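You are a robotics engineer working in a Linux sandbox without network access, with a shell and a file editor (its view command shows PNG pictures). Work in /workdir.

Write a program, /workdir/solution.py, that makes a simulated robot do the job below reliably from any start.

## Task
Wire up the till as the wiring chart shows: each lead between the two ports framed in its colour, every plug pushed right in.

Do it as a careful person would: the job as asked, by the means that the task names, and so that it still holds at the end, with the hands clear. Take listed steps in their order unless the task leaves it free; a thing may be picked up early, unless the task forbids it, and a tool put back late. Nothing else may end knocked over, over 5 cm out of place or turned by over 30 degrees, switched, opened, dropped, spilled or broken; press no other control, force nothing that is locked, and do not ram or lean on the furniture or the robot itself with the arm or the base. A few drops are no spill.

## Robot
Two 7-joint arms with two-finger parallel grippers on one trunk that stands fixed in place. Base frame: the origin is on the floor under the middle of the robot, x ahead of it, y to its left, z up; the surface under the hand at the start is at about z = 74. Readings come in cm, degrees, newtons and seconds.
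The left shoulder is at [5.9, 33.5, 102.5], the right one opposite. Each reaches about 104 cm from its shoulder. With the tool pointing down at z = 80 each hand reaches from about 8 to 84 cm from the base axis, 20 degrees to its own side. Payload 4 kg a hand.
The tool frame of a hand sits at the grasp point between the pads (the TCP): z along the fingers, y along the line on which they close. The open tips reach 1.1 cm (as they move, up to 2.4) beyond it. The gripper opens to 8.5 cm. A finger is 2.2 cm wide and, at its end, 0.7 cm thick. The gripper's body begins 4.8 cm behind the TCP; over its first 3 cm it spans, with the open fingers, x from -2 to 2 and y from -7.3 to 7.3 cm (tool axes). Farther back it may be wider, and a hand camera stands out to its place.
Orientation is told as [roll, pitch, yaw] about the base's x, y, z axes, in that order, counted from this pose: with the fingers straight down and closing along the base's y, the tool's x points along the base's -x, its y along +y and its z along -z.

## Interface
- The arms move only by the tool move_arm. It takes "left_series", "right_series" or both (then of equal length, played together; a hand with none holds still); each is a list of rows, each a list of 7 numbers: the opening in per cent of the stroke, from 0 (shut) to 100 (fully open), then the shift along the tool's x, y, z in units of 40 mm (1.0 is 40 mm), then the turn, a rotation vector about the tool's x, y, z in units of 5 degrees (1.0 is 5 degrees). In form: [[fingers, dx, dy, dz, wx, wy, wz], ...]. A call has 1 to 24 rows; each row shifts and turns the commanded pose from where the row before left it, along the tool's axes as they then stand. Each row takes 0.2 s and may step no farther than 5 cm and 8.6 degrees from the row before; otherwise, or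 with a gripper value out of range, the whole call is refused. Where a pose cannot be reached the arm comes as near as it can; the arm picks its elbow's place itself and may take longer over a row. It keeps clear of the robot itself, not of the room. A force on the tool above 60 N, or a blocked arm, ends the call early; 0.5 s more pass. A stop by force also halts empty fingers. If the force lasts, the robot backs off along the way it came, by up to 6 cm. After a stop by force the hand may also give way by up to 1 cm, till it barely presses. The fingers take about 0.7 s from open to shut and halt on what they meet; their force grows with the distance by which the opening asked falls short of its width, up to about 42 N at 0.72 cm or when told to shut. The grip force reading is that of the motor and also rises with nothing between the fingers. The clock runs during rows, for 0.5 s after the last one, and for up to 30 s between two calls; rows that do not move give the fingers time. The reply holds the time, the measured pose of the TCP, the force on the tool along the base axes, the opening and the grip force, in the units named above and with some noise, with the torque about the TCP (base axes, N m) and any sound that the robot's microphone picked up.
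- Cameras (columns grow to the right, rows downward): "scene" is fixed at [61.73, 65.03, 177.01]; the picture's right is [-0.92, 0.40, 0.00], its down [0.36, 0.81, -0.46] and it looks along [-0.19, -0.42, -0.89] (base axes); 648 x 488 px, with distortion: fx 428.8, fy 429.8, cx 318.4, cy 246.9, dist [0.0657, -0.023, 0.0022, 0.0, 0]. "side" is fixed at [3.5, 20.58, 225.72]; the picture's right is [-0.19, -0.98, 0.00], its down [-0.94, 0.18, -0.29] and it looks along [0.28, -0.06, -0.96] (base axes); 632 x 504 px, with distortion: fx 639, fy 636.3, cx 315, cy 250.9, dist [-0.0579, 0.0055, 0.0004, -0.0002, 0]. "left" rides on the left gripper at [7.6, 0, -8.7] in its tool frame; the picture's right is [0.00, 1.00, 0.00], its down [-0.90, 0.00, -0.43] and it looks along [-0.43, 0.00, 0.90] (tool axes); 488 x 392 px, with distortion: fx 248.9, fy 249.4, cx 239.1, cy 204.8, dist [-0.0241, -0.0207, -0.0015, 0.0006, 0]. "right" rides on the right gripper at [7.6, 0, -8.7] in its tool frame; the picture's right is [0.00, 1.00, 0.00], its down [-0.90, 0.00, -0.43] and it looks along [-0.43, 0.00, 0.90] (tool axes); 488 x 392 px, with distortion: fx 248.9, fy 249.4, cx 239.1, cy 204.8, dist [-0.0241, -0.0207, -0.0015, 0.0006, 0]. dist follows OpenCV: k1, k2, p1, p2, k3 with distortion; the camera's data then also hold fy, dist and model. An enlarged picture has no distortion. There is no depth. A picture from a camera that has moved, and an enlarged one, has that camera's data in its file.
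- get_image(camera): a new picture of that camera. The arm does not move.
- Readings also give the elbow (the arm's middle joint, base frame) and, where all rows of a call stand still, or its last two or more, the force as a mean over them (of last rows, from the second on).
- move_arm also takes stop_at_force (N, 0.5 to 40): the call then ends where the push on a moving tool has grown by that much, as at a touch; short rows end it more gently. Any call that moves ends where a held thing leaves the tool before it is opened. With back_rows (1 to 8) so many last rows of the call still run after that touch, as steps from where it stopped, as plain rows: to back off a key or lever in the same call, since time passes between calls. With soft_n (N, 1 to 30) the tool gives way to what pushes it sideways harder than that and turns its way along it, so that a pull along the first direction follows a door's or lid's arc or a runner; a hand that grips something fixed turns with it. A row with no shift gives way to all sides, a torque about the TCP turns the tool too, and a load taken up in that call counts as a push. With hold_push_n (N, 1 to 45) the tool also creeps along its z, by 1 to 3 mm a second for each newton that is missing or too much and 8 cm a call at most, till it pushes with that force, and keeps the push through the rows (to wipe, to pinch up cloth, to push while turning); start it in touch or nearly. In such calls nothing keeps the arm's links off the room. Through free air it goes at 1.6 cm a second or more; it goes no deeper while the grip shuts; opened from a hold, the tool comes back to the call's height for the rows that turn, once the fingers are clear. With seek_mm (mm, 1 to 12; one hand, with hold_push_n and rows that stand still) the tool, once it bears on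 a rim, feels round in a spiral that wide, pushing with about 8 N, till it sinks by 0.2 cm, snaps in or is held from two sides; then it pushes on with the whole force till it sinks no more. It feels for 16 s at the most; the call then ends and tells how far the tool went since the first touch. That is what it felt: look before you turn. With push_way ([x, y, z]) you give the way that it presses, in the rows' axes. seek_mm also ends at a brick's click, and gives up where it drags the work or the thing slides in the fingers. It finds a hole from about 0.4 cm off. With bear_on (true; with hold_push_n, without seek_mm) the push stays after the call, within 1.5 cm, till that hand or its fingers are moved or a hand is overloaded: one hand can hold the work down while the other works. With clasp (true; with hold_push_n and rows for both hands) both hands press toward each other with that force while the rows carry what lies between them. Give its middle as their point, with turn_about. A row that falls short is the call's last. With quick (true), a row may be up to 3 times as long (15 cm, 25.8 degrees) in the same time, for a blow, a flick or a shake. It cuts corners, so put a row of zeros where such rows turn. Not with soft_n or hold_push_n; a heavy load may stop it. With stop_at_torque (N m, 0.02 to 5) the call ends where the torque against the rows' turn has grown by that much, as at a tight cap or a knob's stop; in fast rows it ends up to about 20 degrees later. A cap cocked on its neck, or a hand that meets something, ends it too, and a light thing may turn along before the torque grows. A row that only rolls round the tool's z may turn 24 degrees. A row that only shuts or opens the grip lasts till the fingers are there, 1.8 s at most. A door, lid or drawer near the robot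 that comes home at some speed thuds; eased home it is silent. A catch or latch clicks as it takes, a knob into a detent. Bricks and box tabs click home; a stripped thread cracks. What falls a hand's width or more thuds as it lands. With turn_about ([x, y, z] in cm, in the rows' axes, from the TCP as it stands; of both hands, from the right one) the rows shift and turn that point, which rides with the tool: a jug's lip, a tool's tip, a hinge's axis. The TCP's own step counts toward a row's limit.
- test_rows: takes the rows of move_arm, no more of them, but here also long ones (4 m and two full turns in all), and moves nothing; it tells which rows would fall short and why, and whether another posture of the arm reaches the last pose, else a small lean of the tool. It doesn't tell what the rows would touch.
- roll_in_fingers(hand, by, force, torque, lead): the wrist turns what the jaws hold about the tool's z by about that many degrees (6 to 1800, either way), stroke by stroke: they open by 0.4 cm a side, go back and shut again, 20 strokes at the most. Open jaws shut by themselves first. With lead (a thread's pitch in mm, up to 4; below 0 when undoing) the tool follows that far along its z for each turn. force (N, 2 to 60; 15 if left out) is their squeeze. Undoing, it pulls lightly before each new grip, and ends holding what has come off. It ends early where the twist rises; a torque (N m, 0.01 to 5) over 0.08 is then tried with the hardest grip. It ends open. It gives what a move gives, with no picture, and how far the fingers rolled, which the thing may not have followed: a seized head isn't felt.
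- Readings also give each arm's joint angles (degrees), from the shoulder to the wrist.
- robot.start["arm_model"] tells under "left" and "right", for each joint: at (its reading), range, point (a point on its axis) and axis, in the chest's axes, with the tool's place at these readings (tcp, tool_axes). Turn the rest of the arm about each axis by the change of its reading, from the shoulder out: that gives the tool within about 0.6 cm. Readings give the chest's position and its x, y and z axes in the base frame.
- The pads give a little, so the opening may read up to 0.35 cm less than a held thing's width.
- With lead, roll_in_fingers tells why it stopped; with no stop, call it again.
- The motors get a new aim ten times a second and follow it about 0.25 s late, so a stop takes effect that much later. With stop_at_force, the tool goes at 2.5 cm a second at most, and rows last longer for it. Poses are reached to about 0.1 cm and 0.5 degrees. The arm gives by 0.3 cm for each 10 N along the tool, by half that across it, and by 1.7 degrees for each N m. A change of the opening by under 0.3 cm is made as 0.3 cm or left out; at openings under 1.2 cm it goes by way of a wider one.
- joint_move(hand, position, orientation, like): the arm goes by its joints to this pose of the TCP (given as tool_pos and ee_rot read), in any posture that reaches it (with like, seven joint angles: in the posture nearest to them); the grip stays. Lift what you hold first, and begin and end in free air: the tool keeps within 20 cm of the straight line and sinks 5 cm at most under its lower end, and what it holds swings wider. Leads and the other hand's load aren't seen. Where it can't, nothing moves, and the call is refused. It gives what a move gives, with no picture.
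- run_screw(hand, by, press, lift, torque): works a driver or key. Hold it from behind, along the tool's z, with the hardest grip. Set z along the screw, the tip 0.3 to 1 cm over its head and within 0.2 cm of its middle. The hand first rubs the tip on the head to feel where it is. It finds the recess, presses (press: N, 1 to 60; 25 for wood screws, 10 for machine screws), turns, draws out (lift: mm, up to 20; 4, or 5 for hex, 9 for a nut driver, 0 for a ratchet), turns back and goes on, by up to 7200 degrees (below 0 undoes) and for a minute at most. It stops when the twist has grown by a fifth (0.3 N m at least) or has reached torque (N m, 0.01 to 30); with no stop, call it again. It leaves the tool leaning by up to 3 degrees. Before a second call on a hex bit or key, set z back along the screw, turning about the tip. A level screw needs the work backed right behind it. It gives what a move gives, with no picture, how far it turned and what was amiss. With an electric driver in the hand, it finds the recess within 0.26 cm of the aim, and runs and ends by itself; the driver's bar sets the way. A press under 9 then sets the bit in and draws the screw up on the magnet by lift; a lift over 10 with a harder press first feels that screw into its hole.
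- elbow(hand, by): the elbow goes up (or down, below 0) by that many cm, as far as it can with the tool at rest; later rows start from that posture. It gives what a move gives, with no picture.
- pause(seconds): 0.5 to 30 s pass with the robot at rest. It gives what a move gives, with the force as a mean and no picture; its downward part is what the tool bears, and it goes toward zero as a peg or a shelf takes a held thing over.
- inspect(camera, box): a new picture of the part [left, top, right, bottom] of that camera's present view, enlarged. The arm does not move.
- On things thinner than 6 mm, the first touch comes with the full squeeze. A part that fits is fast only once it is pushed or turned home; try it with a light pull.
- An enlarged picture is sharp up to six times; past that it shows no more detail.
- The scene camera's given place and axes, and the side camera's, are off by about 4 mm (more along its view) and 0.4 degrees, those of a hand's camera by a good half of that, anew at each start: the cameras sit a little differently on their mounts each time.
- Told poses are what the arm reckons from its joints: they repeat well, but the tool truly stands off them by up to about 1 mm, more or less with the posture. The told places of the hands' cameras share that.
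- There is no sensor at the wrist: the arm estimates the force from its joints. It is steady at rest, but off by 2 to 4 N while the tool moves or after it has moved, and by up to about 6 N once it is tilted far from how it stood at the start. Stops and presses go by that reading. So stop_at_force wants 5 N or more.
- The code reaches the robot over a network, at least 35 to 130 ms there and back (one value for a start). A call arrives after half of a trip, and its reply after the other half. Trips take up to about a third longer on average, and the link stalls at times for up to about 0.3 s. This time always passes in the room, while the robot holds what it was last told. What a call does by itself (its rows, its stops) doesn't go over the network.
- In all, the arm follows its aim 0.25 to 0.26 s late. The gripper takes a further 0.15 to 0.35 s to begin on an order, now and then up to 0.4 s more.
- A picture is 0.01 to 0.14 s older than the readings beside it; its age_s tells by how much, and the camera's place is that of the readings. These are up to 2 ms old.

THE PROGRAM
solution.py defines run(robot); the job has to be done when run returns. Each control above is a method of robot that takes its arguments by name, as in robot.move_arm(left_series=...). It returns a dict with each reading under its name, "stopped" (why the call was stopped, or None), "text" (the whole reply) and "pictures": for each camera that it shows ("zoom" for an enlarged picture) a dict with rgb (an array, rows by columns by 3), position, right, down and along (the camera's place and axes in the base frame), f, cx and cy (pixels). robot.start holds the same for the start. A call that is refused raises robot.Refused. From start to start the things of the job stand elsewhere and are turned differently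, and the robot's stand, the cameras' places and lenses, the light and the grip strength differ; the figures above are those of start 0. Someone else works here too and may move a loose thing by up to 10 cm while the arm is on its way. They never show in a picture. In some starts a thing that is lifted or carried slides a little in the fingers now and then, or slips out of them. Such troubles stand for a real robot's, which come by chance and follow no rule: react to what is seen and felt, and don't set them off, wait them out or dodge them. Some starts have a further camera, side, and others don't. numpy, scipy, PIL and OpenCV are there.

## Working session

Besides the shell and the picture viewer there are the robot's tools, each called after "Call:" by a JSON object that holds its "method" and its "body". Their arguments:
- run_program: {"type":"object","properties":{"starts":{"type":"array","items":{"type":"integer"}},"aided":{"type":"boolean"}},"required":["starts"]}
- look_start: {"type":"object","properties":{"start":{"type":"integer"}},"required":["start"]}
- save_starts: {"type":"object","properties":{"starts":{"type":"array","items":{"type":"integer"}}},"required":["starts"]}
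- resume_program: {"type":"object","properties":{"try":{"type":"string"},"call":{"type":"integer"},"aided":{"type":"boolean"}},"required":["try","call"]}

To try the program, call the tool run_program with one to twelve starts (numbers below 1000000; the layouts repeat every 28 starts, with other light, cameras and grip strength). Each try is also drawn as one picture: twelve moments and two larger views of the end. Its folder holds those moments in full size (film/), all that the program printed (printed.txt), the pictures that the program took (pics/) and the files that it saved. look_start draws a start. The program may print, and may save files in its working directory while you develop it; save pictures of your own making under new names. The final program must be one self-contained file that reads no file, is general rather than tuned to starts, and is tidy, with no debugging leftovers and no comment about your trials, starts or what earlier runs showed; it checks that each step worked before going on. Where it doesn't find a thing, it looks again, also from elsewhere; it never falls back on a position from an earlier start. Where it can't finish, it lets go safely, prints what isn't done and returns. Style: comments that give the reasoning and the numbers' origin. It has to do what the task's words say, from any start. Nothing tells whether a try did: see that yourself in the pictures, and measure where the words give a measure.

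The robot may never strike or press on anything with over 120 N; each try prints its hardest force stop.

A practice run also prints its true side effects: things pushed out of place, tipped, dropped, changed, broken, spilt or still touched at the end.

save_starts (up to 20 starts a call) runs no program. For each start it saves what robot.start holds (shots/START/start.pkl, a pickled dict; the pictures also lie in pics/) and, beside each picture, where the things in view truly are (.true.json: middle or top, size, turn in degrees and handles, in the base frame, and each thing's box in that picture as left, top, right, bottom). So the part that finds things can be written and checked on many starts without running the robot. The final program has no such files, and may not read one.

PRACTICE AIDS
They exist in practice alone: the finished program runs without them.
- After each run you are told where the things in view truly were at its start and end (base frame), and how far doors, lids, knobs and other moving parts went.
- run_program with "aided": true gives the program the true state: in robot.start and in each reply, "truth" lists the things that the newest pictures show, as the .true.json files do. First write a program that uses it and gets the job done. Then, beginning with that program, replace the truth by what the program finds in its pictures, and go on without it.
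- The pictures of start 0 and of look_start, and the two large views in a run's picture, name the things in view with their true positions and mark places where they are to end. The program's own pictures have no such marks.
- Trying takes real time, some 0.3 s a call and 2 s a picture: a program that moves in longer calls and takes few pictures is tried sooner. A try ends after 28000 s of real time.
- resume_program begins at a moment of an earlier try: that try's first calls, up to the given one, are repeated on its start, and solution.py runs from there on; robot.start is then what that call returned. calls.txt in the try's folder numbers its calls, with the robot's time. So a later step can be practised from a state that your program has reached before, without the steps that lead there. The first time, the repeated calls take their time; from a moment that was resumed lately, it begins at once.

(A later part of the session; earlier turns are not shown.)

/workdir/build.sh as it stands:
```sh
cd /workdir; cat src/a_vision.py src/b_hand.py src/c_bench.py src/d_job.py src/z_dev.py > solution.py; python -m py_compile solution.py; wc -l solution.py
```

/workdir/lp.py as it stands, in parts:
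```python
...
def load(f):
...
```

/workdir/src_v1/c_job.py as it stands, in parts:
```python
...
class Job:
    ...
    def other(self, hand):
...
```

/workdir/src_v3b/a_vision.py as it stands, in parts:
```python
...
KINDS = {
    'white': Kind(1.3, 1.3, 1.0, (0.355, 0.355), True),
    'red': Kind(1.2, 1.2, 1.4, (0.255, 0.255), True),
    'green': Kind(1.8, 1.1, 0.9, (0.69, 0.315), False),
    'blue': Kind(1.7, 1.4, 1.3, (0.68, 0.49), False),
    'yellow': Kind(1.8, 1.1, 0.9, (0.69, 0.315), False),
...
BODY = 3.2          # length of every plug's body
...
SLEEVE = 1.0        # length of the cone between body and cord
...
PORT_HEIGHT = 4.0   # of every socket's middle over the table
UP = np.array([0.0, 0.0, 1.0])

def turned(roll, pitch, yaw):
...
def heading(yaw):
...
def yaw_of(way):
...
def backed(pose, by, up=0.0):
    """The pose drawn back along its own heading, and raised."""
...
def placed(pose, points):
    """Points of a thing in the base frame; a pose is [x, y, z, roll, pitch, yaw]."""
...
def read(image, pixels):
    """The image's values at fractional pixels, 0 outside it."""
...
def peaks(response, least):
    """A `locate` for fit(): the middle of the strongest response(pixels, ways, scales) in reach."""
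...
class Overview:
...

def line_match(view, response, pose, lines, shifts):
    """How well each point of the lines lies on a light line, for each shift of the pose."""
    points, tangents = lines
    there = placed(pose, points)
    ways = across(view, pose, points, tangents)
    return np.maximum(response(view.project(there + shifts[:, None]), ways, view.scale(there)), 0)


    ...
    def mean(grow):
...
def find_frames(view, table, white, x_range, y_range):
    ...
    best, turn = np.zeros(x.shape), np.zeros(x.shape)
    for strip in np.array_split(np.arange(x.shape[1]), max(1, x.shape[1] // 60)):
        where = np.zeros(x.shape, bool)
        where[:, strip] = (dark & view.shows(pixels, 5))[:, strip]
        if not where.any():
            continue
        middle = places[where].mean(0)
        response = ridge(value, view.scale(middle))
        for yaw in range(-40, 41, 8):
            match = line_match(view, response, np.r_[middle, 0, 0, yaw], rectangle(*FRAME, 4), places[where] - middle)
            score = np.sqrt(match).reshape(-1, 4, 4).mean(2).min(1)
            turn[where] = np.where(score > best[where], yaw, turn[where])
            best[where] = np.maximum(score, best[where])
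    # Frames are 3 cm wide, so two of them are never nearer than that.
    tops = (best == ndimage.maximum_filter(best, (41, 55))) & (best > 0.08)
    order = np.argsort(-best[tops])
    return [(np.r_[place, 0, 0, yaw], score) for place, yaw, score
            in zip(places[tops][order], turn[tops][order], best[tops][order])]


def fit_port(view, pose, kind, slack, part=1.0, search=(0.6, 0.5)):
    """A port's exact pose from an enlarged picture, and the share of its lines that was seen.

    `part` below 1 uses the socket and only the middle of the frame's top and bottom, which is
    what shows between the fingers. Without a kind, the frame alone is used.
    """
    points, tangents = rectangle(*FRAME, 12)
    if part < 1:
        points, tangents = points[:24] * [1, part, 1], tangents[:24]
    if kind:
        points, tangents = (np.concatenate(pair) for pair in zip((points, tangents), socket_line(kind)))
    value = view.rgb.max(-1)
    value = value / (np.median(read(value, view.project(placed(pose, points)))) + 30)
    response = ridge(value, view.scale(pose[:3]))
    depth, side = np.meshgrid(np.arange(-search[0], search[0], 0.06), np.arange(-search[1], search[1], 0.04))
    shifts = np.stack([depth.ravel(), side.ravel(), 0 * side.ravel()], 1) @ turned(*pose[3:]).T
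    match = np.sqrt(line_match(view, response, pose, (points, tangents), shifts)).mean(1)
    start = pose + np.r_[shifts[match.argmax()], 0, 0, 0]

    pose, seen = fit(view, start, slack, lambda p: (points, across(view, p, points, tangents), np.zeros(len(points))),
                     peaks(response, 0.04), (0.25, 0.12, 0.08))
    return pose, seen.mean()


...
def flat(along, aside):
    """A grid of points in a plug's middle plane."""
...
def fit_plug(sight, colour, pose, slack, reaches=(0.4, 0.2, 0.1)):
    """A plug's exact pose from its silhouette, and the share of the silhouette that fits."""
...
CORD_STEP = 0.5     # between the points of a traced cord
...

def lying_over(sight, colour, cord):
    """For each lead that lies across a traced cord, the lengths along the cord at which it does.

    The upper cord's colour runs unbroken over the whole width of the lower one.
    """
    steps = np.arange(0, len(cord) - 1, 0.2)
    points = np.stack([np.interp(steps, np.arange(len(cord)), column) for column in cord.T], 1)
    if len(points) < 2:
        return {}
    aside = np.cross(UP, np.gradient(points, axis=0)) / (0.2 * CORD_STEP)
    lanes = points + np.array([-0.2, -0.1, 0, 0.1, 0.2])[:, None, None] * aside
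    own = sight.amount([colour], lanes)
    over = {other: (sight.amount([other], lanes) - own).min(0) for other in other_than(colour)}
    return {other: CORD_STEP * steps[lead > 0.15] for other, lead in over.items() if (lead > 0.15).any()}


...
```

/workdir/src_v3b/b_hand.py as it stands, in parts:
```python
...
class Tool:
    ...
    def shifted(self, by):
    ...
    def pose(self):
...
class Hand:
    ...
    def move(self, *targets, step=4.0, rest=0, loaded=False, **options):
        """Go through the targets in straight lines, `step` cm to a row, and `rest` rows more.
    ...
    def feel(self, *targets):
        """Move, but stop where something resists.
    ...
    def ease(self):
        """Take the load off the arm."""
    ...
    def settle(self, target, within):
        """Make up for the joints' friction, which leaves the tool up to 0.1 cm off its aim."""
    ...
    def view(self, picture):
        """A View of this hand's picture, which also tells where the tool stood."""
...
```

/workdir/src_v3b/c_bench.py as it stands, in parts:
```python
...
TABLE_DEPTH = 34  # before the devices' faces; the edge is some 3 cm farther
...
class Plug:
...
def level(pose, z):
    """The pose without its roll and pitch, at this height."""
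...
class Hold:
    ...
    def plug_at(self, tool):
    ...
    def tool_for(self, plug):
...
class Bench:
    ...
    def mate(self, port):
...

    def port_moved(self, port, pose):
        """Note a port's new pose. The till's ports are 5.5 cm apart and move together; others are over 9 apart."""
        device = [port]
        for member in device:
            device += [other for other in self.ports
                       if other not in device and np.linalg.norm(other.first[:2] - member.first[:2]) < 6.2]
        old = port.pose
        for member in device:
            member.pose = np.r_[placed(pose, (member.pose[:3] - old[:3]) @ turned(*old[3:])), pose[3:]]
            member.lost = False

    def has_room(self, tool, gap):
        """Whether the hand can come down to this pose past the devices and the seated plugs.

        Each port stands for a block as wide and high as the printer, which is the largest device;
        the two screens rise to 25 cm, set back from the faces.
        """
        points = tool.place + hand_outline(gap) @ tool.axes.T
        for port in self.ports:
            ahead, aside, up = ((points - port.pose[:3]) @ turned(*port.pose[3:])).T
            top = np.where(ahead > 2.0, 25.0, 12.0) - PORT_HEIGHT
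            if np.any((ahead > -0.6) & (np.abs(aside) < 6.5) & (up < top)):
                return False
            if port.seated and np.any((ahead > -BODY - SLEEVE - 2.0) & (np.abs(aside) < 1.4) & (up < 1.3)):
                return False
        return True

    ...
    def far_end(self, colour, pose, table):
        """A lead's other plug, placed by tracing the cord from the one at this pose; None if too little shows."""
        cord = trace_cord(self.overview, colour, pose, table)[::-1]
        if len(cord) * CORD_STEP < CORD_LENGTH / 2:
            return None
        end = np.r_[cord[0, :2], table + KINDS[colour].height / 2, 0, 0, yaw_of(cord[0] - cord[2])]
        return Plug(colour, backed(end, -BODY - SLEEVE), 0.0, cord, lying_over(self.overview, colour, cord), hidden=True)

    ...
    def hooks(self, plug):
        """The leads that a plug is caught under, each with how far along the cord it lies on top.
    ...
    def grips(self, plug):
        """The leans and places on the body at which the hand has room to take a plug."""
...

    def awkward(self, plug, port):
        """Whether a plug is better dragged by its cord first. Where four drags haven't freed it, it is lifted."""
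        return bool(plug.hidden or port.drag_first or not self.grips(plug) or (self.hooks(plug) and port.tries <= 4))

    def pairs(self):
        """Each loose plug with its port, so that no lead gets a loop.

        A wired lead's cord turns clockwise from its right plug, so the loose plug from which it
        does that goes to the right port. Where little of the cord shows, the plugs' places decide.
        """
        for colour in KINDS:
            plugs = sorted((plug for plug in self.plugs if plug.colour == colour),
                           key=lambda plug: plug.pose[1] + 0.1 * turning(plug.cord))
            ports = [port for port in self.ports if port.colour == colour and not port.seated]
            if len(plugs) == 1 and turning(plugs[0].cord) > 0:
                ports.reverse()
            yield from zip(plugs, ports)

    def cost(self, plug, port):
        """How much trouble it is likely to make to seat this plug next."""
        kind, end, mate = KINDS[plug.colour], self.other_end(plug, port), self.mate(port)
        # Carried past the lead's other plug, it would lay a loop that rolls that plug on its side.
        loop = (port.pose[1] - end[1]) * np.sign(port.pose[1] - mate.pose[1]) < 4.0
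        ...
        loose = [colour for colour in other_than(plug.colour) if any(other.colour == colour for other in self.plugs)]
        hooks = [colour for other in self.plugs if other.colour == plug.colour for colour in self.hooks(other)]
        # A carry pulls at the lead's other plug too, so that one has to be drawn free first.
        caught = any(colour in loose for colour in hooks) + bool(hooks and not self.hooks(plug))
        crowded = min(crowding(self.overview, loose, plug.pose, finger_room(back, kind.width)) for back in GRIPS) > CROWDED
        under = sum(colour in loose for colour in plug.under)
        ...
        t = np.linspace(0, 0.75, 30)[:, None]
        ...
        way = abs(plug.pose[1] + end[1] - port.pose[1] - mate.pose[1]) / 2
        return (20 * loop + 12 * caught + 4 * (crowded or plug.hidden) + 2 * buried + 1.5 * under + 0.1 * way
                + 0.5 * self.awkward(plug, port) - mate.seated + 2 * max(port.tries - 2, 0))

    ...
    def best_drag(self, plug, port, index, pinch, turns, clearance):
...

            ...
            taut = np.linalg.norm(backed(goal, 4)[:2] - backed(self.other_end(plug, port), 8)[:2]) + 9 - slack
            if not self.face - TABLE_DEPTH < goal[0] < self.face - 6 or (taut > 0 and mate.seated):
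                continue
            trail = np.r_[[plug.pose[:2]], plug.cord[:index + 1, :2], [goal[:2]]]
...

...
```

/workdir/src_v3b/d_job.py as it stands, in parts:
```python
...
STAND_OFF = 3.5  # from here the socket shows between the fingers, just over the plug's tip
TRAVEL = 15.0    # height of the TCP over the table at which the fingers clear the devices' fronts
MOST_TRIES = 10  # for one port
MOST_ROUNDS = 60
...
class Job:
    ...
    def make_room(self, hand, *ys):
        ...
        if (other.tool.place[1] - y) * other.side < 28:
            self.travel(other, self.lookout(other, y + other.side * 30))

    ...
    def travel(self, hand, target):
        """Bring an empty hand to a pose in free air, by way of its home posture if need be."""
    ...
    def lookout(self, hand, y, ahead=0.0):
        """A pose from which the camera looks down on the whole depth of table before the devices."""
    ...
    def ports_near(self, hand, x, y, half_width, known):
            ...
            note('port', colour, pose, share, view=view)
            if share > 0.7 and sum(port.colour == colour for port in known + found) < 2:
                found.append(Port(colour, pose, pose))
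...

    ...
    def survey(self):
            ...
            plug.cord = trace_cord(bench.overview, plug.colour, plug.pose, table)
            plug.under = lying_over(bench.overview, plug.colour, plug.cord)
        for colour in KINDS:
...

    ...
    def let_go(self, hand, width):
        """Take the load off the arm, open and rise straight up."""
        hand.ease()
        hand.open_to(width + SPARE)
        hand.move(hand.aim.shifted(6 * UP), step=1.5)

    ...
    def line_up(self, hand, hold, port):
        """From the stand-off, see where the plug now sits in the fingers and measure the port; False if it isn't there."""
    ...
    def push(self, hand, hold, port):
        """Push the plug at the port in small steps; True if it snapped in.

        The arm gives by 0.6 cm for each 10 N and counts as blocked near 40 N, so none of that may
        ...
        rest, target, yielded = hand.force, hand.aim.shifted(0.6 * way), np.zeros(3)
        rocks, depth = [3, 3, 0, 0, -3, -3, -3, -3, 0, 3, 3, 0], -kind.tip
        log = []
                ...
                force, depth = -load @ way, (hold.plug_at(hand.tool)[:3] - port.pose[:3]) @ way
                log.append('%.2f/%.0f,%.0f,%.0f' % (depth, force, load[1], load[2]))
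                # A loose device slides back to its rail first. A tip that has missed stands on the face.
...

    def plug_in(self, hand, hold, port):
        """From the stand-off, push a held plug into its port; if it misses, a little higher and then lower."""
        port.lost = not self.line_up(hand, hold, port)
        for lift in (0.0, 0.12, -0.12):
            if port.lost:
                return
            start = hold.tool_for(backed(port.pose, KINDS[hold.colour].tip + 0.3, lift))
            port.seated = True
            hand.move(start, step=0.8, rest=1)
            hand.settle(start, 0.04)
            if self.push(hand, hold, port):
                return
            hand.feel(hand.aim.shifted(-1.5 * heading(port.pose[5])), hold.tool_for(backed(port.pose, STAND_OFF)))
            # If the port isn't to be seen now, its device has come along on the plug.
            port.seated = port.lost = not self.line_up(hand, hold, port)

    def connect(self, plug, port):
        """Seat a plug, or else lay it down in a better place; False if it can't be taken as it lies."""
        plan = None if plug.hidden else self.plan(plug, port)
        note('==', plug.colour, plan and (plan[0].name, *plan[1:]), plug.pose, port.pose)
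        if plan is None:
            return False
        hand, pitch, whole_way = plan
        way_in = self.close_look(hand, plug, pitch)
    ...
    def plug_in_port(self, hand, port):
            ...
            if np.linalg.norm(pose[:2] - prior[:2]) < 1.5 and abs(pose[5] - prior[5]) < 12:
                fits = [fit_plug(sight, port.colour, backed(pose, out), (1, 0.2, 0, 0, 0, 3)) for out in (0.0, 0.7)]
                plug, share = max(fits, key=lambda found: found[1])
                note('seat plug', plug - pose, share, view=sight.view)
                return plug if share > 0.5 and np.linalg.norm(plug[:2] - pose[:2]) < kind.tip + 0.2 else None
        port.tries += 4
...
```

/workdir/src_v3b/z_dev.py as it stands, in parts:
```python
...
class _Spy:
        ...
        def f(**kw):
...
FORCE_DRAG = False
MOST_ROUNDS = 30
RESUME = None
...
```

View /workdir/view/a.png

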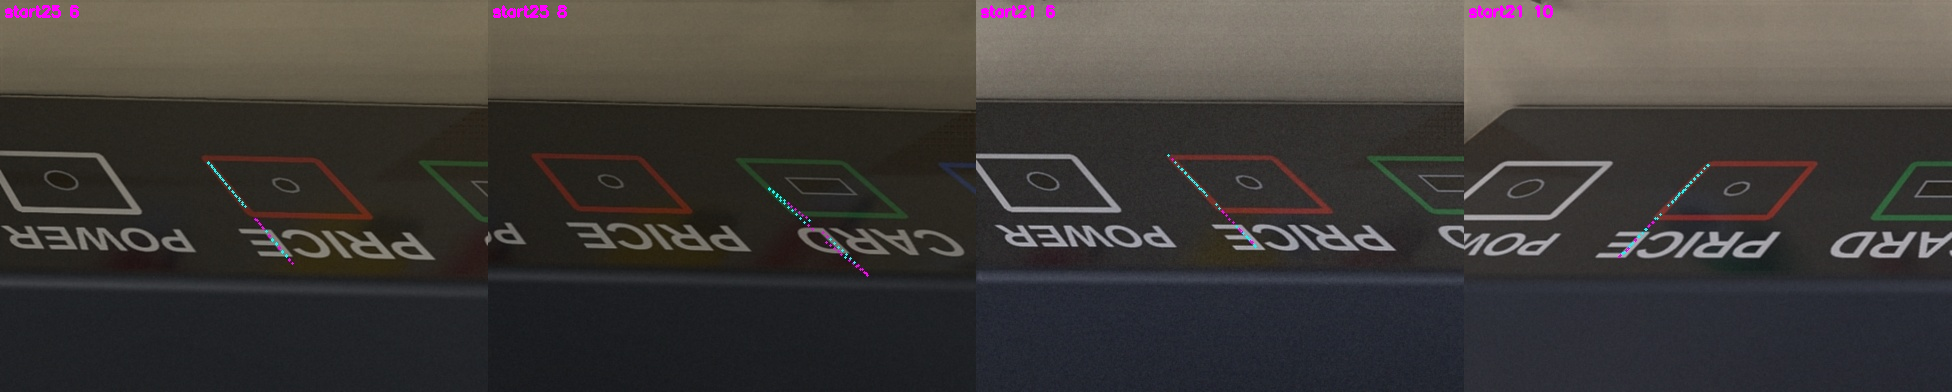

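```bash
cd /workdir && cat > ed.py <<'EOF'
def sub(path, old, new, count=1):
    s = open(path).read()
    assert s.count(old) >= 1, (path, old[:60])
    assert count != 1 or s.count(old) == 1, ('many', old[:60])
    open(path, 'w').write(s.replace(old, new))
def cut(path, start, end, new):
    s = open(path).read()
    i = s.index(start); j = s.index(end, i)
    open(path, 'w').write(s[:i] + new + s[j:])
A, B, C, D, Z = ('src/%s.py' % n for n in ('a_vision', 'b_hand', 'c_bench', 'd_job', 'z_dev'))
EOF
python - <<'EOF'
from ed import *
sub(A, '''def line_match(view''', '''def edge_on(view, pose):
    """Whether a face is seen within 12 degrees of edge on, where any one line can pass for a frame."""
    line = pose[:3] - view.origin
    return line @ heading(pose[5]) < 0.2 * np.linalg.norm(line)


def line_match(view''')
sub(A, '''        for yaw in range(-40, 41, 8):
''', '''        for yaw in range(-40, 41, 8):
            if edge_on(view, np.r_[middle, 0, 0, yaw]):
                continue
''')
sub(A, '''                     peaks(response, 0.04), (0.25, 0.12, 0.08))
    return pose, seen.mean()''', '''                     peaks(response, 0.04), (0.25, 0.12, 0.08))
    return pose, 0.0 if edge_on(view, pose) else seen.mean()''')
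cut(A, 'def lying_over', '    aside = np.cross', '''def lying_over(sight, colour, plug, cord):
    """For each lead that lies across a plug's sleeve or traced cord, the lengths along the cord at which it does.

    The upper cord's colour runs unbroken over the whole width of the lower one.
    """
    sleeve = np.arange(0, SLEEVE, CORD_STEP)
    line = np.r_[placed(plug, flat(-BODY - sleeve, (0,))), cord]
    steps = np.arange(0, len(line) - 1, 0.2)
    points = np.stack([np.interp(steps, np.arange(len(line)), column) for column in line.T], 1)
''')
sub(A, 'return {other: CORD_STEP * steps[lead > 0.15] for', 'return {other: CORD_STEP * steps[lead > 0.15] - SLEEVE for')
sub(D, 'lying_over(bench.overview, plug.colour, plug.cord)', 'lying_over(bench.overview, plug.colour, plug.pose, plug.cord)')
sub(C, '''        end = np.r_[cord[0, :2], table + KINDS[colour].height / 2, 0, 0, yaw_of(cord[0] - cord[2])]
        return Plug(colour, backed(end, -BODY - SLEEVE), 0.0, cord, lying_over(self.overview, colour, cord), hidden=True)''',
'''        end = backed(np.r_[cord[0, :2], table + KINDS[colour].height / 2, 0, 0, yaw_of(cord[0] - cord[2])], -BODY - SLEEVE)
        return Plug(colour, end, 0.0, cord, lying_over(self.overview, colour, end, cord), hidden=True)''')

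cut(C, '    def port_moved', '    def has_room', '''    def port_moved(self, port, pose):
        """Note a port's new pose. The till's ports move together; those of different devices are over 9 cm apart."""
        device = [port]
        for member in device:
            device += [other for other in self.ports
                       if other not in device and np.linalg.norm(other.first[:2] - member.first[:2]) < 1.3 * PORT_PITCH]
        for member in device:
            aside = PORT_PITCH * round((member.first[1] - port.first[1]) / PORT_PITCH)
            member.pose, member.lost = np.r_[placed(pose, [0, aside, 0]), pose[3:]], False

''')
sub(A, '''UP = np.array''', '''PORT_PITCH = 5.5    # between the till's ports
UP = np.array''')

cut(C, '    def awkward', '    def pairs', '''    def anchored(self, colours):
        """Whether any of these leads has a plug in. One that hasn't would follow a dragged cord."""
        return any(port.seated and port.colour in colours for port in self.ports)

    def awkward(self, plug, port):
        """Whether a plug is better dragged by its cord first. Where five drags haven't freed it, it is lifted."""
        hooked = self.anchored(self.hooks(plug)) and port.tries <= 5
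        return plug.hidden or port.drag_first or hooked or not self.grips(plug)

''')
cut(C, '        hooks = [colour for other in self.plugs', '        crowded = min(', '''        caught = any(colour in loose for colour in self.hooks(plug))
        # A carry also pulls at the lead's other plug, which is better drawn free first.
        tugged = any(self.hooks(other) for other in self.plugs if other.colour == plug.colour and other is not plug)
''')
sub(C, "return (20 * loop + 12 * caught + 4 * (crowded or plug.hidden) + 2 * buried + 1.5 * under + 0.1 * way\n                + 0.5",
       "return (20 * loop + 12 * caught + 6 * tugged + 4 * (crowded or plug.hidden) + 2 * buried + 1.5 * under\n                + 0.1 * way + 0.5")
sub(C, '''            if not self.face - TABLE_DEPTH < goal[0] < self.face - 6 or (taut > 0 and mate.seated):
''', '''            on_table = self.face - TABLE_DEPTH < goal[0] < self.face - 6 and abs(goal[1] - self.middle) < 50
            if not on_table or (taut > 0 and mate.seated):
''')
sub(D, '''            self.travel(other, self.lookout(other, y + other.side * 30))''',
       '''            self.travel(other, self.lookout(other, np.clip(y + other.side * 30, -58, 58)))''')
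sub(D, 'MOST_TRIES = 10 ', 'MOST_TRIES = 14 ')
sub(D, 'if share > 0.7 and sum(', 'if share > 0.75 and sum(')
sub(D, '''                fits = [fit_plug(sight, port.colour, backed(pose, out), (1, 0.2, 0, 0, 0, 3)) for out in (0.0, 0.7)]
''', '''                # A round plug can roll in its socket.
                fits = [fit_plug(sight, port.colour, backed(pose + [0, 0, 0, roll, 0, 0], out), (1, 0.2, 0, 0, 0, 3))
                        for out in (0.0, 0.7) for roll in ((0, 15, -15, 30, -30, 45) if kind.round else (0,))]
''')
sub(D, "return plug if share > 0.5 and np.linalg.norm(plug[:2] - pose[:2]) < kind.tip + 0.2 else None",
       "near = np.linalg.norm(plug[:2] - pose[:2]) < kind.tip + 0.2\n                return level(plug, plug[2]) if share > 0.5 and near else None")

# a jam ends the tries with this grip
sub(D, '''        """Push the plug at the port in small steps; True if it snapped in.
''', '''        """Push the plug at the port in small steps; tells whether it 'snapped', 'missed' or 'jammed'.
''')
sub(D, '''        hand.ease()
        return snapped
''', '''        hand.ease()
        return 'snapped' if snapped else 'missed' if force < 22 else 'jammed'
''')
sub(D, "rocks, depth = [3, 3, 0, 0, -3, -3, -3, -3, 0, 3, 3, 0], -kind.tip", "rocks, force, depth = [3, 3, 0, 0, -3, -3, -3, -3, 0, 3, 3, 0], 0.0, -kind.tip")
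sub(D, "log.append('%.2f/%.0f,%.0f,%.0f' % (depth, force, load[1], load[2]))",
       "log.append('%.2f/%.0f,%.0f,%.0f(%.2f %.2f %.0f)' % (depth, force, load[1], load[2], *((hold.plug_at(hand.tool)[:3] - port.pose[:3]) @ turned(*port.pose[3:]))[1:], hold.plug_at(hand.tool)[4]))")
cut(D, '    def plug_in(self', '    def connect', '''    def plug_in(self, hand, hold, port):
        """From the stand-off, push a held plug into its port; if it misses, a little higher and then lower.

        A jam may have tilted the plug in the fingers, so after one it has to be taken anew.
        """
        port.lost = not self.line_up(hand, hold, port)
        for lift in (0.0, 0.12, -0.12):
            if port.lost:
                return
            start = hold.tool_for(backed(port.pose, KINDS[hold.colour].tip + 0.3, lift))
            port.seated = True
            hand.move(start, step=0.8, rest=1)
            hand.settle(start, 0.04)
            outcome = self.push(hand, hold, port)
            if outcome == 'snapped':
                return
            hand.feel(hand.aim.shifted(-1.5 * heading(port.pose[5])), hold.tool_for(backed(port.pose, STAND_OFF)))
            # If the port isn't to be seen now, its device has come along on the plug.
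            port.seated = port.lost = not self.line_up(hand, hold, port)
            if outcome == 'jammed':
                return

''')
EOF
sed -i 's/^MOST_ROUNDS = 30/MOST_ROUNDS = 36/' src/z_dev.py; sh build.sh; python undef.py | tail -1
```

```text
1850 solution.py
unused globals []
```

Call:
{"method": "run_program", "body": {"starts": [0,4,6,9,15,19,20,23,24,26,27,1]}}

```text
start 0: the program ran to its end; ended at 678 s after 590 calls; force stops 0; side effects: none; picture: runs/022_start0/film.png
truly, at the start (base frame, cm): yellow lead middle [30.1, 14.5, 74.3]; yellow plug middle [43.2, 10.6, 74.5], turned -87.0 degrees; yellow plug middle [42.3, 20.5, 74.5], turned -85.0 degrees; blue lead middle [29.5, 27.2, 74.3]; blue plug middle [43.2, 28.5, 74.7], turned -63.0 degrees; blue plug middle [38.7, 37.4, 74.7], turned -63.0 degrees; green lead middle [36.4, -16.9, 74.3]; green plug middle [48.6, -11.0, 74.5], turned -86.0 degrees; green plug middle [49.3, -20.9, 74.5], turned -86.0 degrees; red lead middle [37.0, 4.2, 74.3]; red plug middle [50.4, 7.9, 74.6], turned -96.0 degrees; red plug middle [49.3, -2.1, 74.6], turned -96.0 degrees; white lead middle [36.3, -32.5, 74.3]; white plug middle [48.6, -26.7, 74.6], turned -86.0 degrees; white plug middle [49.3, -36.6, 74.6], turned -86.0 degrees; card terminal middle [63.0, -20.5, 77.6], turned -90.0 degrees
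truly, at the end (base frame, cm): yellow lead middle [44.1, 18.9, 76.4]; yellow plug middle [54.9, 11.0, 78.0], turned -90.0 degrees; yellow plug middle [54.4, 33.9, 78.0], turned -76.0 degrees; blue lead middle [42.9, 15.3, 76.1]; blue plug middle [55.1, 5.5, 78.0], turned -91.0 degrees; blue plug middle [55.1, 22.4, 78.0], turned -90.0 degrees; green lead middle [43.2, -10.3, 75.8]; green plug middle [54.9, 0.0, 78.0], turned -89.0 degrees; green plug middle [54.9, -20.5, 78.0], turned -90.0 degrees; red lead middle [43.8, -18.2, 76.0]; red plug middle [55.2, -5.5, 78.0], turned -90.0 degrees; red plug middle [55.2, -30.4, 78.0], turned -90.0 degrees; white lead middle [44.5, -25.5, 75.9]; white plug middle [54.9, -11.1, 78.0], turned -88.0 degrees; white plug middle [54.8, -40.0, 78.0], turned -93.0 degrees; receipt printer middle [63.1, 22.3, 79.9], turned -90.0 degrees
All ten plugs were seen to be right in.

start 4: the program ran to its end; ended at 788 s after 627 calls; force stops 0; side effects: none; picture: runs/022_start4/film.png
truly, at the start (base frame, cm): yellow lead middle [35.1, 8.5, 74.3]; yellow plug middle [45.7, 0.0, 74.6], turned -106.0 degrees; yellow plug middle [48.8, 9.7, 74.5], turned -106.0 degrees; blue lead middle [33.9, 36.5, 74.3]; blue plug middle [44.9, 28.2, 74.7], turned -106.0 degrees; blue plug middle [47.6, 37.8, 74.7], turned -106.0 degrees; green lead middle [36.8, -22.5, 74.3]; green plug middle [46.3, -13.0, 74.5], turned -67.0 degrees; green plug middle [50.3, -21.9, 74.6], turned -66.0 degrees; red lead middle [39.3, -2.4, 74.3]; red plug middle [51.1, 4.7, 74.6], turned -83.0 degrees; red plug middle [52.9, -5.1, 74.6], turned -80.0 degrees; white lead middle [36.8, -26.7, 74.4]; white plug middle [51.5, -28.7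, 74.6], turned -113.0 degrees; white plug middle [44.5, -36.4, 74.6], turned -113.0 degrees; receipt printer middle [65.2, 23.7, 79.9], turned -92.0 degrees
truly, at the end (base frame, cm): yellow lead middle [48.4, 23.9, 75.9]; yellow plug middle [59.9, 11.2, 78.0], turned -94.0 degrees; yellow plug middle [59.2, 36.9, 78.0], turned -82.0 degrees; blue lead middle [47.9, 14.6, 75.9]; blue plug middle [60.1, 5.5, 78.0], turned -90.0 degrees; blue plug middle [60.1, 23.6, 78.0], turned -92.0 degrees; green lead middle [48.2, -10.6, 75.7]; green plug middle [59.9, 0.0, 78.0], turned -89.0 degrees; green plug middle [59.9, -20.5, 77.9], turned -91.0 degrees; red lead middle [48.8, -18.0, 76.0]; red plug middle [60.2, -5.5, 78.0], turned -90.0 degrees; red plug middle [60.2, -30.3, 78.0], turned -90.0 degrees; white lead middle [49.4, -25.3, 75.9]; white plug middle [59.9, -11.1, 78.0], turned -88.0 degrees; white plug middle [59.7, -40.1, 78.0], turned -96.0 degrees; receipt printer middle [68.1, 23.5, 79.9], turned -90.0 degrees
All ten plugs were seen to be right in.

start 6: the program ran to its end; ended at 773 s after 649 calls; force stops 0; side effects: none; picture: runs/022_start6/film.png
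truly, at the start (base frame, cm): yellow lead middle [26.9, 11.3, 74.3]; yellow plug middle [38.9, 4.9, 74.5], turned -96.0 degrees; yellow plug middle [40.0, 14.8, 74.5], turned -96.0 degrees; blue lead middle [32.3, 33.8, 74.3]; blue plug middle [39.3, 22.0, 74.7], turned -128.0 degrees; blue plug middle [45.5, 29.8, 74.7], turned -128.0 degrees; green lead middle [28.6, -19.1, 74.3]; green plug middle [42.7, -14.2, 74.5], turned -88.0 degrees; green plug middle [39.6, -23.7, 74.6], turned -82.0 degrees; red lead middle [30.9, -4.9, 74.3]; red plug middle [43.9, -0.4, 74.6], turned -92.0 degrees; red plug middle [43.6, -10.4, 74.6], turned -92.0 degrees; white lead middle [31.2, -30.3, 74.4]; white plug middle [44.3, -28.5, 74.6], turned -104.0 degrees; white plug middle [42.6, -38.4, 74.6], turned -103.0 degrees; receipt printer middle [55.9, 18.9, 79.9], turned -89.0 degrees
truly, at the end (base frame, cm): yellow lead middle [38.6, 18.1, 76.0]; yellow plug middle [49.9, 6.0, 78.0], turned -91.0 degrees; yellow plug middle [49.6, 31.2, 78.0], turned -82.0 degrees; blue lead middle [37.9, 9.5, 75.8]; blue plug middle [50.1, 0.5, 78.0], turned -91.0 degrees; blue plug middle [50.1, 18.8, 77.9], turned -89.0 degrees; green lead middle [38.8, -15.2, 76.1]; green plug middle [49.9, -5.0, 78.0], turned -89.0 degrees; green plug middle [49.9, -25.5, 78.0], turned -89.0 degrees; red lead middle [39.6, -18.3, 76.3]; red plug middle [50.2, -10.5, 78.0], turned -90.0 degrees; red plug middle [49.8, -33.6, 78.0], turned -97.0 degrees; white lead middle [39.8, -31.0, 75.9]; white plug middle [50.0, -16.0, 78.0], turned -90.0 degrees; white plug middle [49.8, -45.3, 78.0], turned -93.0 degrees; price display middle [57.7, -34.6, 84.4], turned -97.0 degrees
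All ten plugs were seen to be right in.

start 9: the program ran to its end; ended at 802 s after 605 calls; force stops 0; side effects: none; picture: runs/022_start9/film.png
truly, at the start (base frame, cm): yellow lead middle [33.7, 21.2, 74.3]; yellow plug middle [45.6, 14.7, 74.5], turned -97.0 degrees; yellow plug middle [46.8, 24.6, 74.5], turned -97.0 degrees; blue lead middle [36.6, 43.7, 74.3]; blue plug middle [49.0, 37.7, 74.7], turned -95.0 degrees; blue plug middle [49.8, 47.7, 74.7], turned -95.0 degrees; green lead middle [34.3, -10.0, 74.3]; green plug middle [45.8, -2.8, 74.5], turned -80.0 degrees; green plug middle [47.6, -12.7, 74.5], turned -80.0 degrees; red lead middle [39.8, 7.3, 74.3]; red plug middle [52.6, 13.9, 74.6], turned -90.0 degrees; red plug middle [52.6, 3.9, 74.6], turned -90.0 degrees; white lead middle [42.2, -27.0, 74.3]; white plug middle [55.4, -30.1, 74.6], turned -125.0 degrees; white plug middle [49.7, -38.3, 74.6], turned -125.0 degrees; receipt printer middle [66.6, 28.4, 79.9], turned -86.0 degrees
truly, at the end (base frame, cm): yellow lead middle [48.6, 28.4, 75.9]; yellow plug middle [59.9, 16.5, 78.0], turned -90.0 degrees; yellow plug middle [59.9, 40.8, 78.0], turned -88.0 degrees; blue lead middle [47.4, 19.3, 76.0]; blue plug middle [60.1, 11.0, 78.0], turned -91.0 degrees; blue plug middle [59.2, 28.3, 78.0], turned -87.0 degrees; green lead middle [54.5, -4.2, 76.8]; green plug middle [59.9, 5.5, 78.0], turned -89.0 degrees; green plug middle [59.9, -15.5, 78.0], turned -91.0 degrees; red lead middle [48.9, -13.4, 75.9]; red plug middle [60.2, 0.0, 78.0], turned -90.0 degrees; red plug middle [60.2, -25.3, 78.0], turned -90.0 degrees; white lead middle [49.7, -20.3, 75.8]; white plug middle [59.9, -5.5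, 77.9], turned -88.0 degrees; white plug middle [59.9, -35.0, 78.0], turned -92.0 degrees; receipt printer middle [67.4, 28.5, 79.9], turned -90.0 degrees
All ten plugs were seen to be right in.

start 15: the program ran to its end; ended at 824 s after 760 calls; force stops 0; side effects: none; picture: runs/022_start15/film.png
truly, at the start (base frame, cm): yellow lead middle [41.2, 26.6, 74.3]; yellow plug middle [53.7, 21.3, 74.5], turned -91.0 degrees; yellow plug middle [53.9, 31.3, 74.5], turned -91.0 degrees; blue lead middle [37.2, 39.5, 74.3]; blue plug middle [50.8, 37.6, 74.7], turned -77.0 degrees; blue plug middle [48.5, 47.3, 74.7], turned -77.0 degrees; green lead middle [32.0, -6.5, 74.2]; green plug middle [45.1, -3.2, 74.5], turned -98.0 degrees; green plug middle [43.8, -13.1, 74.5], turned -98.0 degrees; red lead middle [42.7, 5.0, 74.3]; red plug middle [54.0, 13.0, 74.6], turned -76.0 degrees; red plug middle [56.5, 3.3, 74.6], turned -76.0 degrees; white lead middle [36.1, -31.5, 74.3]; white plug middle [48.0, -24.9, 74.6], turned -82.0 degrees; white plug middle [49.3, -34.8, 74.6], turned -82.0 degrees; receipt printer middle [68.0, 28.5, 79.9], turned -90.0 degrees
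truly, at the end (base frame, cm): yellow lead middle [50.1, 27.7, 76.4]; yellow plug middle [59.9, 16.3, 77.9], turned -91.0 degrees; yellow plug middle [59.8, 41.8, 78.0], turned -90.0 degrees; blue lead middle [48.0, 20.3, 76.1]; blue plug middle [60.1, 10.7, 78.0], turned -90.0 degrees; blue plug middle [60.1, 28.5, 78.0], turned -90.0 degrees; green lead middle [49.7, 14.2, 75.3]; green plug middle [50.9, 17.9, 74.9], turned 68.0 degrees; green plug middle [52.7, -3.2, 77.9], turned -178.0 degrees; red lead middle [48.8, -13.2, 76.9]; red plug middle [60.1, -0.3, 78.0], turned -90.0 degrees; red plug middle [60.0, -26.4, 78.0], turned -93.0 degrees; white lead middle [50.2, -16.3, 77.4]; white plug middle [59.8, -5.3, 78.0], turned -102.0 degrees; white plug middle [59.6, -34.0, 78.0], turned -111.0 degrees; card terminal middle [53.1, -11.5, 77.6], turned -177.0 degrees
Not done: no plug was seen right in at the green port at y = -16; no plug was seen right in at the green port at y = 5.

start 19: the program ran to its end; ended at 1204 s after 1117 calls; force stops 0; side effects: tw display tipped; picture: runs/022_start19/film.png
truly, at the start (base frame, cm): yellow lead middle [28.0, 5.8, 74.3]; yellow plug middle [41.5, 4.0, 74.5], turned -76.0 degrees; yellow plug middle [39.1, 13.7, 74.5], turned -76.0 degrees; blue lead middle [26.8, 30.4, 74.3]; blue plug middle [36.0, 20.1, 74.7], turned -117.0 degrees; blue plug middle [40.5, 29.1, 74.7], turned -117.0 degrees; green lead middle [29.5, -19.3, 74.4]; green plug middle [42.9, -19.4, 74.5], turned -111.0 degrees; green plug middle [39.6, -28.5, 74.5], turned -112.0 degrees; red lead middle [30.8, -9.8, 74.4]; red plug middle [42.7, -2.4, 74.6], turned -77.0 degrees; red plug middle [44.3, -12.3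, 74.6], turned -79.0 degrees; white lead middle [30.5, -47.7, 74.3]; white plug middle [39.8, -37.8, 74.6], turned -65.0 degrees; white plug middle [44.1, -46.9, 74.6], turned -65.0 degrees; receipt printer middle [57.2, 18.0, 79.9], turned -94.0 degrees
truly, at the end (base frame, cm): yellow lead middle [38.7, 16.6, 76.0]; yellow plug middle [49.9, 6.0, 77.9], turned -90.0 degrees; yellow plug middle [49.7, 30.3, 78.0], turned -85.0 degrees; blue lead middle [38.3, 12.1, 76.1]; blue plug middle [50.1, 0.5, 78.0], turned -92.0 degrees; blue plug middle [49.9, 18.0, 78.0], turned -93.0 degrees; green lead middle [38.8, -17.6, 76.0]; green plug middle [49.9, -5.0, 77.9], turned -89.0 degrees; green plug middle [49.9, -25.5, 78.0], turned -90.0 degrees; red lead middle [40.3, -22.2, 78.3]; red plug middle [40.9, -38.5, 75.1], turned -82.0 degrees; red plug middle [50.2, -10.5, 78.0], turned 90.0 degrees; white lead middle [39.2, -30.8, 78.6]; white plug middle [49.9, -16.1, 78.0], turned -87.0 degrees; white plug middle [49.8, -44.9, 78.0], turned -94.0 degrees; price display middle [44.6, -32.8, 80.5], turned -101.0 degrees
Not done: no plug was seen right in at the red port at y = -30.

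start 20: the program ran to its end; ended at 717 s after 566 calls; force stops 0; side effects: none; picture: runs/022_start20/film.png
truly, at the start (base frame, cm): yellow lead middle [42.7, 20.3, 74.3]; yellow plug middle [52.3, 10.7, 74.5], turned -113.0 degrees; yellow plug middle [56.3, 19.9, 74.5], turned -113.0 degrees; blue lead middle [32.4, 27.5, 74.3]; blue plug middle [45.0, 22.0, 74.7], turned -92.0 degrees; blue plug middle [45.3, 32.0, 74.7], turned -92.0 degrees; green lead middle [37.3, -10.1, 74.4]; green plug middle [50.9, -4.8, 74.5], turned -86.0 degrees; green plug middle [48.9, -15.2, 74.5], turned -85.0 degrees; red lead middle [37.9, -3.4, 74.3]; red plug middle [50.9, 0.9, 74.6], turned -92.0 degrees; red plug middle [50.5, -9.0, 74.6], turned -92.0 degrees; white lead middle [34.5, -42.8, 74.3]; white plug middle [41.5, -31.1, 74.6], turned -53.0 degrees; white plug middle [47.5, -39.1, 74.6], turned -53.0 degrees; price display middle [68.0, -35.3, 84.4], turned -90.0 degrees
truly, at the end (base frame, cm): yellow lead middle [49.1, 19.8, 75.9]; yellow plug middle [59.9, 6.4, 78.0], turned -90.0 degrees; yellow plug middle [59.9, 33.1, 78.0], turned -88.0 degrees; blue lead middle [47.8, 9.8, 75.9]; blue plug middle [60.1, 1.0, 78.0], turned -92.0 degrees; blue plug middle [60.0, 18.6, 78.0], turned -88.0 degrees; green lead middle [48.7, -16.7, 75.6]; green plug middle [59.9, -4.7, 78.0], turned -87.0 degrees; green plug middle [59.9, -25.5, 78.0], turned -90.0 degrees; red lead middle [48.9, -22.0, 76.1]; red plug middle [60.2, -10.1, 78.0], turned -90.0 degrees; red plug middle [60.2, -35.3, 78.0], turned -90.0 degrees; white lead middle [49.6, -30.3, 75.9]; white plug middle [59.9, -15.7, 77.9], turned -88.0 degrees; white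 plug middle [59.9, -44.7, 78.0], turned -90.0 degrees; receipt printer middle [68.0, 18.8, 79.9], turned -89.0 degrees
All ten plugs were seen to be right in.

start 23: the program ran to its end; ended at 1856 s after 1454 calls; force stops 0; side effects: none; picture: runs/022_start23/film.png
truly, at the start (base frame, cm): yellow lead middle [33.1, 20.4, 74.4]; yellow plug middle [46.4, 15.4, 74.6], turned -85.0 degrees; yellow plug middle [44.9, 25.4, 74.5], turned -95.0 degrees; blue lead middle [36.4, 32.0, 74.4]; blue plug middle [49.9, 34.0, 74.7], turned -65.0 degrees; blue plug middle [45.2, 42.5, 74.7], turned -60.0 degrees; green lead middle [42.3, -15.5, 74.3]; green plug middle [53.9, -8.5, 74.5], turned -81.0 degrees; green plug middle [55.5, -18.4, 74.5], turned -81.0 degrees; red lead middle [41.5, 10.3, 74.4]; red plug middle [55.4, 10.7, 74.6], turned -109.0 degrees; red plug middle [52.0, 1.3, 74.6], turned -111.0 degrees; white lead middle [32.4, -22.7, 74.3]; white plug middle [43.2, -14.3, 74.7], turned -72.0 degrees; white plug middle [45.9, -23.9, 74.6], turned -74.0 degrees; receipt printer middle [65.8, 29.0, 79.9], turned -91.0 degrees
truly, at the end (base frame, cm): yellow lead middle [48.3, 24.4, 75.8]; yellow plug middle [59.7, 15.7, 78.0], turned -89.0 degrees; yellow plug middle [59.2, 36.9, 78.0], turned -48.0 degrees; blue lead middle [47.9, 19.6, 75.9]; blue plug middle [59.9, 10.2, 78.0], turned -91.0 degrees; blue plug middle [60.1, 28.7, 78.0], turned -88.0 degrees; green lead middle [48.2, -8.6, 75.7]; green plug middle [59.7, 4.6, 78.0], turned -85.0 degrees; green plug middle [58.6, -16.2, 77.9], turned -87.0 degrees; red lead middle [46.7, -10.9, 75.4]; red plug middle [60.1, -0.8, 78.0], turned -89.0 degrees; red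 plug middle [36.7, -18.1, 74.9], turned 90.0 degrees; white lead middle [47.6, -10.3, 77.4]; white plug middle [59.9, -6.3, 77.9], turned -89.0 degrees; white plug middle [55.4, -23.4, 77.9], turned -156.0 degrees; battery unit middle [58.7, -30.9, 77.6], turned -156.0 degrees
Not done: no plug was seen right in at the white port at y = -36; no plug was seen right in at the red port at y = -25.

start 24: the program ran to its end; ended at 776 s after 636 calls; force stops 0; side effects: none; picture: runs/022_start24/film.png
truly, at the start (base frame, cm): yellow lead middle [40.0, 14.4, 74.3]; yellow plug middle [50.1, 5.3, 74.5], turned -104.0 degrees; yellow plug middle [53.5, 14.9, 74.5], turned -110.0 degrees; blue lead middle [33.7, 26.7, 74.3]; blue plug middle [45.7, 20.0, 74.7], turned -100.0 degrees; blue plug middle [47.1, 29.8, 74.7], turned -98.0 degrees; green lead middle [32.8, -6.8, 74.3]; green plug middle [46.2, -4.5, 74.5], turned -102.0 degrees; green plug middle [44.2, -14.2, 74.5], turned -102.0 degrees; red lead middle [40.6, 4.6, 74.4]; red plug middle [52.5, 11.1, 74.6], turned -86.0 degrees; red plug middle [54.4, 0.5, 74.6], turned -87.0 degrees; white lead middle [36.0, -33.6, 74.3]; white plug middle [49.3, -30.9, 74.6], turned -100.0 degrees; white plug middle [47.5, -40.8, 74.6], turned -100.0 degrees; receipt printer middle [65.5, 18.1, 79.9], turned -92.0 degrees
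truly, at the end (base frame, cm): yellow lead middle [48.5, 15.1, 75.9]; yellow plug middle [59.9, 6.0, 78.0], turned -90.0 degrees; yellow plug middle [59.4, 28.8, 78.0], turned -70.0 degrees; blue lead middle [48.3, 11.2, 75.7]; blue plug middle [60.1, 0.6, 78.0], turned -92.0 degrees; blue plug middle [60.1, 18.0, 78.0], turned -91.0 degrees; green lead middle [48.2, -15.9, 75.7]; green plug middle [59.9, -5.0, 78.0], turned -89.0 degrees; green plug middle [59.9, -25.5, 77.9], turned -90.0 degrees; red lead middle [48.8, -22.9, 76.1]; red plug middle [60.2, -10.5, 78.0], turned -90.0 degrees; red plug middle [60.2, -35.3, 78.0], turned -90.0 degrees; white lead middle [49.6, -30.5, 75.9]; white plug middle [59.9, -16.1, 78.0], turned -89.0 degrees; white plug middle [60.0, -45.0, 78.0], turned -91.0 degrees; receipt printer middle [68.1, 17.9, 79.9], turned -90.0 degrees
All ten plugs were seen to be right in.

start 26: the program ran to its end; ended at 794 s after 601 calls; force stops 0; side effects: none; picture: runs/022_start26/film.png
truly, at the start (base frame, cm): yellow lead middle [40.2, 15.9, 74.3]; yellow plug middle [53.1, 11.8, 74.5], turned -86.0 degrees; yellow plug middle [52.4, 21.8, 74.5], turned -86.0 degrees; blue lead middle [45.7, 35.7, 74.3]; blue plug middle [58.4, 30.3, 74.7], turned -92.0 degrees; blue plug middle [58.7, 40.3, 74.7], turned -92.0 degrees; green lead middle [37.8, -7.8, 74.3]; green plug middle [50.6, -3.3, 74.5], turned -90.0 degrees; green plug middle [50.2, -13.3, 74.5], turned -89.0 degrees; red lead middle [42.2, -6.0, 74.4]; red plug middle [52.1, 2.5, 74.6], turned -81.0 degrees; red plug middle [56.9, -7.5, 74.6], turned -72.0 degrees; white lead middle [42.2, -26.3, 74.3]; white plug middle [55.8, -26.1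, 74.6], turned -111.0 degrees; white plug middle [52.3, -35.5, 74.6], turned -111.0 degrees; price display middle [70.2, -31.5, 84.4], turned -93.0 degrees
truly, at the end (base frame, cm): yellow lead middle [53.9, 23.9, 75.9]; yellow plug middle [64.9, 10.7, 78.0], turned -94.0 degrees; yellow plug middle [64.9, 36.9, 78.0], turned -89.0 degrees; blue lead middle [53.0, 14.0, 75.8]; blue plug middle [65.1, 5.0, 78.0], turned -90.0 degrees; blue plug middle [65.1, 23.9, 78.0], turned -88.0 degrees; green lead middle [53.2, -10.6, 75.8]; green plug middle [64.9, -0.5, 78.0], turned -89.0 degrees; green plug middle [64.9, -20.5, 78.0], turned -90.0 degrees; red lead middle [53.9, -18.8, 76.1]; red plug middle [65.2, -6.0, 78.0], turned -90.0 degrees; red plug middle [65.2, -31.8, 78.0], turned -90.0 degrees; white lead middle [54.7, -26.3, 75.9]; white plug middle [64.9, -11.5, 78.0], turned -89.0 degrees; white plug middle [64.9, -41.0, 78.0], turned -92.0 degrees; receipt printer middle [73.1, 23.9, 79.9], turned -90.0 degrees
All ten plugs were seen to be right in.

start 27: the program ran to its end; ended at 681 s after 563 calls; force stops 0; side effects: none; picture: runs/022_start27/film.png
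truly, at the start (base frame, cm): yellow lead middle [39.0, 17.6, 74.3]; yellow plug middle [46.3, 6.1, 74.5], turned -120.0 degrees; yellow plug middle [52.2, 14.5, 74.5], turned -125.0 degrees; blue lead middle [36.5, 34.1, 74.3]; blue plug middle [50.2, 32.6, 74.7], turned -75.0 degrees; blue plug middle [47.6, 42.2, 74.7], turned -75.0 degrees; green lead middle [38.6, -16.2, 74.3]; green plug middle [47.6, -6.8, 74.5], turned -72.0 degrees; green plug middle [52.5, -15.6, 74.5], turned -65.0 degrees; red lead middle [38.9, 6.1, 74.4]; red plug middle [51.5, 10.7, 74.6], turned -94.0 degrees; red plug middle [52.0, -0.2, 74.6], turned -99.0 degrees; white lead middle [36.3, -20.3, 74.5]; white plug middle [49.2, -23.9, 74.7], turned -125.0 degrees; white plug middle [43.5, -31.9, 74.6], turned -123.0 degrees; receipt printer middle [66.4, 28.0, 79.9], turned -89.0 degrees
truly, at the end (base frame, cm): yellow lead middle [49.2, 28.9, 76.1]; yellow plug middle [59.9, 16.7, 78.0], turned -90.0 degrees; yellow plug middle [59.9, 43.5, 78.0], turned -86.0 degrees; blue lead middle [48.8, 22.7, 76.0]; blue plug middle [60.1, 11.2, 78.0], turned -91.0 degrees; blue plug middle [60.1, 28.1, 78.0], turned -89.0 degrees; green lead middle [48.7, -6.2, 75.5]; green plug middle [59.9, 5.7, 78.0], turned -90.0 degrees; green plug middle [59.8, -14.9, 77.9], turned -90.0 degrees; red lead middle [49.0, -11.8, 76.0]; red plug middle [60.2, 0.2, 78.0], turned -90.0 degrees; red plug middle [60.2, -25.3, 78.0], turned -90.0 degrees; white lead middle [49.7, -20.3, 75.9]; white plug middle [59.9, -5.4, 77.9], turned -88.0 degrees; white plug middle [59.9, -35.1, 78.0], turned -92.0 degrees; receipt printer middle [68.1, 28.1, 79.9], turned -90.0 degrees
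All ten plugs were seen to be right in.

start 1: the program ran to its end; ended at 906 s after 673 calls; force stops 0; side effects: none; picture: runs/022_start1/film.png
truly, at the start (base frame, cm): yellow lead middle [33.1, 2.3, 74.4]; yellow plug middle [47.0, 3.2, 74.5], turned -69.0 degrees; yellow plug middle [42.3, 11.8, 74.5], turned -67.0 degrees; blue lead middle [31.2, 29.1, 74.3]; blue plug middle [41.8, 20.4, 74.7], turned -108.0 degrees; blue plug middle [44.9, 29.9, 74.7], turned -108.0 degrees; green lead middle [26.4, -8.7, 74.4]; green plug middle [39.6, -10.6, 74.5], turned -116.0 degrees; green plug middle [34.9, -19.5, 74.5], turned -118.0 degrees; red lead middle [35.7, -13.3, 74.4]; red plug middle [46.9, -7.6, 74.6], turned -74.0 degrees; red plug middle [49.8, -17.2, 74.6], turned -73.0 degrees; white lead middle [37.5, -38.1, 74.3]; white plug middle [50.7, -34.9, 74.6], turned -98.0 degrees; white plug middle [49.3, -44.8, 74.6], turned -98.0 degrees; receipt printer middle [60.4, 12.1, 79.9], turned -88.0 degrees
truly, at the end (base frame, cm): yellow lead middle [44.2, 12.9, 76.6]; yellow plug middle [54.9, 0.6, 78.1], turned -90.0 degrees; yellow plug middle [54.9, 26.5, 78.0], turned -90.0 degrees; blue lead middle [43.1, 5.2, 75.8]; blue plug middle [55.1, -4.9, 78.0], turned -91.0 degrees; blue plug middle [55.1, 12.2, 78.0], turned -91.0 degrees; green lead middle [44.2, -17.4, 75.8]; green plug middle [54.9, -10.5, 77.9], turned -89.0 degrees; green plug middle [54.9, -30.5, 78.0], turned -91.0 degrees; red lead middle [43.8, -27.0, 76.0]; red plug middle [55.1, -15.9, 78.0], turned -90.0 degrees; red plug middle [55.2, -40.3, 78.0], turned -90.0 degrees; white lead middle [44.5, -35.8, 75.8]; white plug middle [54.9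, -21.5, 77.9], turned -88.0 degrees; white plug middle [55.0, -50.0, 78.0], turned -91.0 degrees; receipt printer middle [63.1, 12.1, 79.9], turned -90.0 degrees
All ten plugs were seen to be right in.
```

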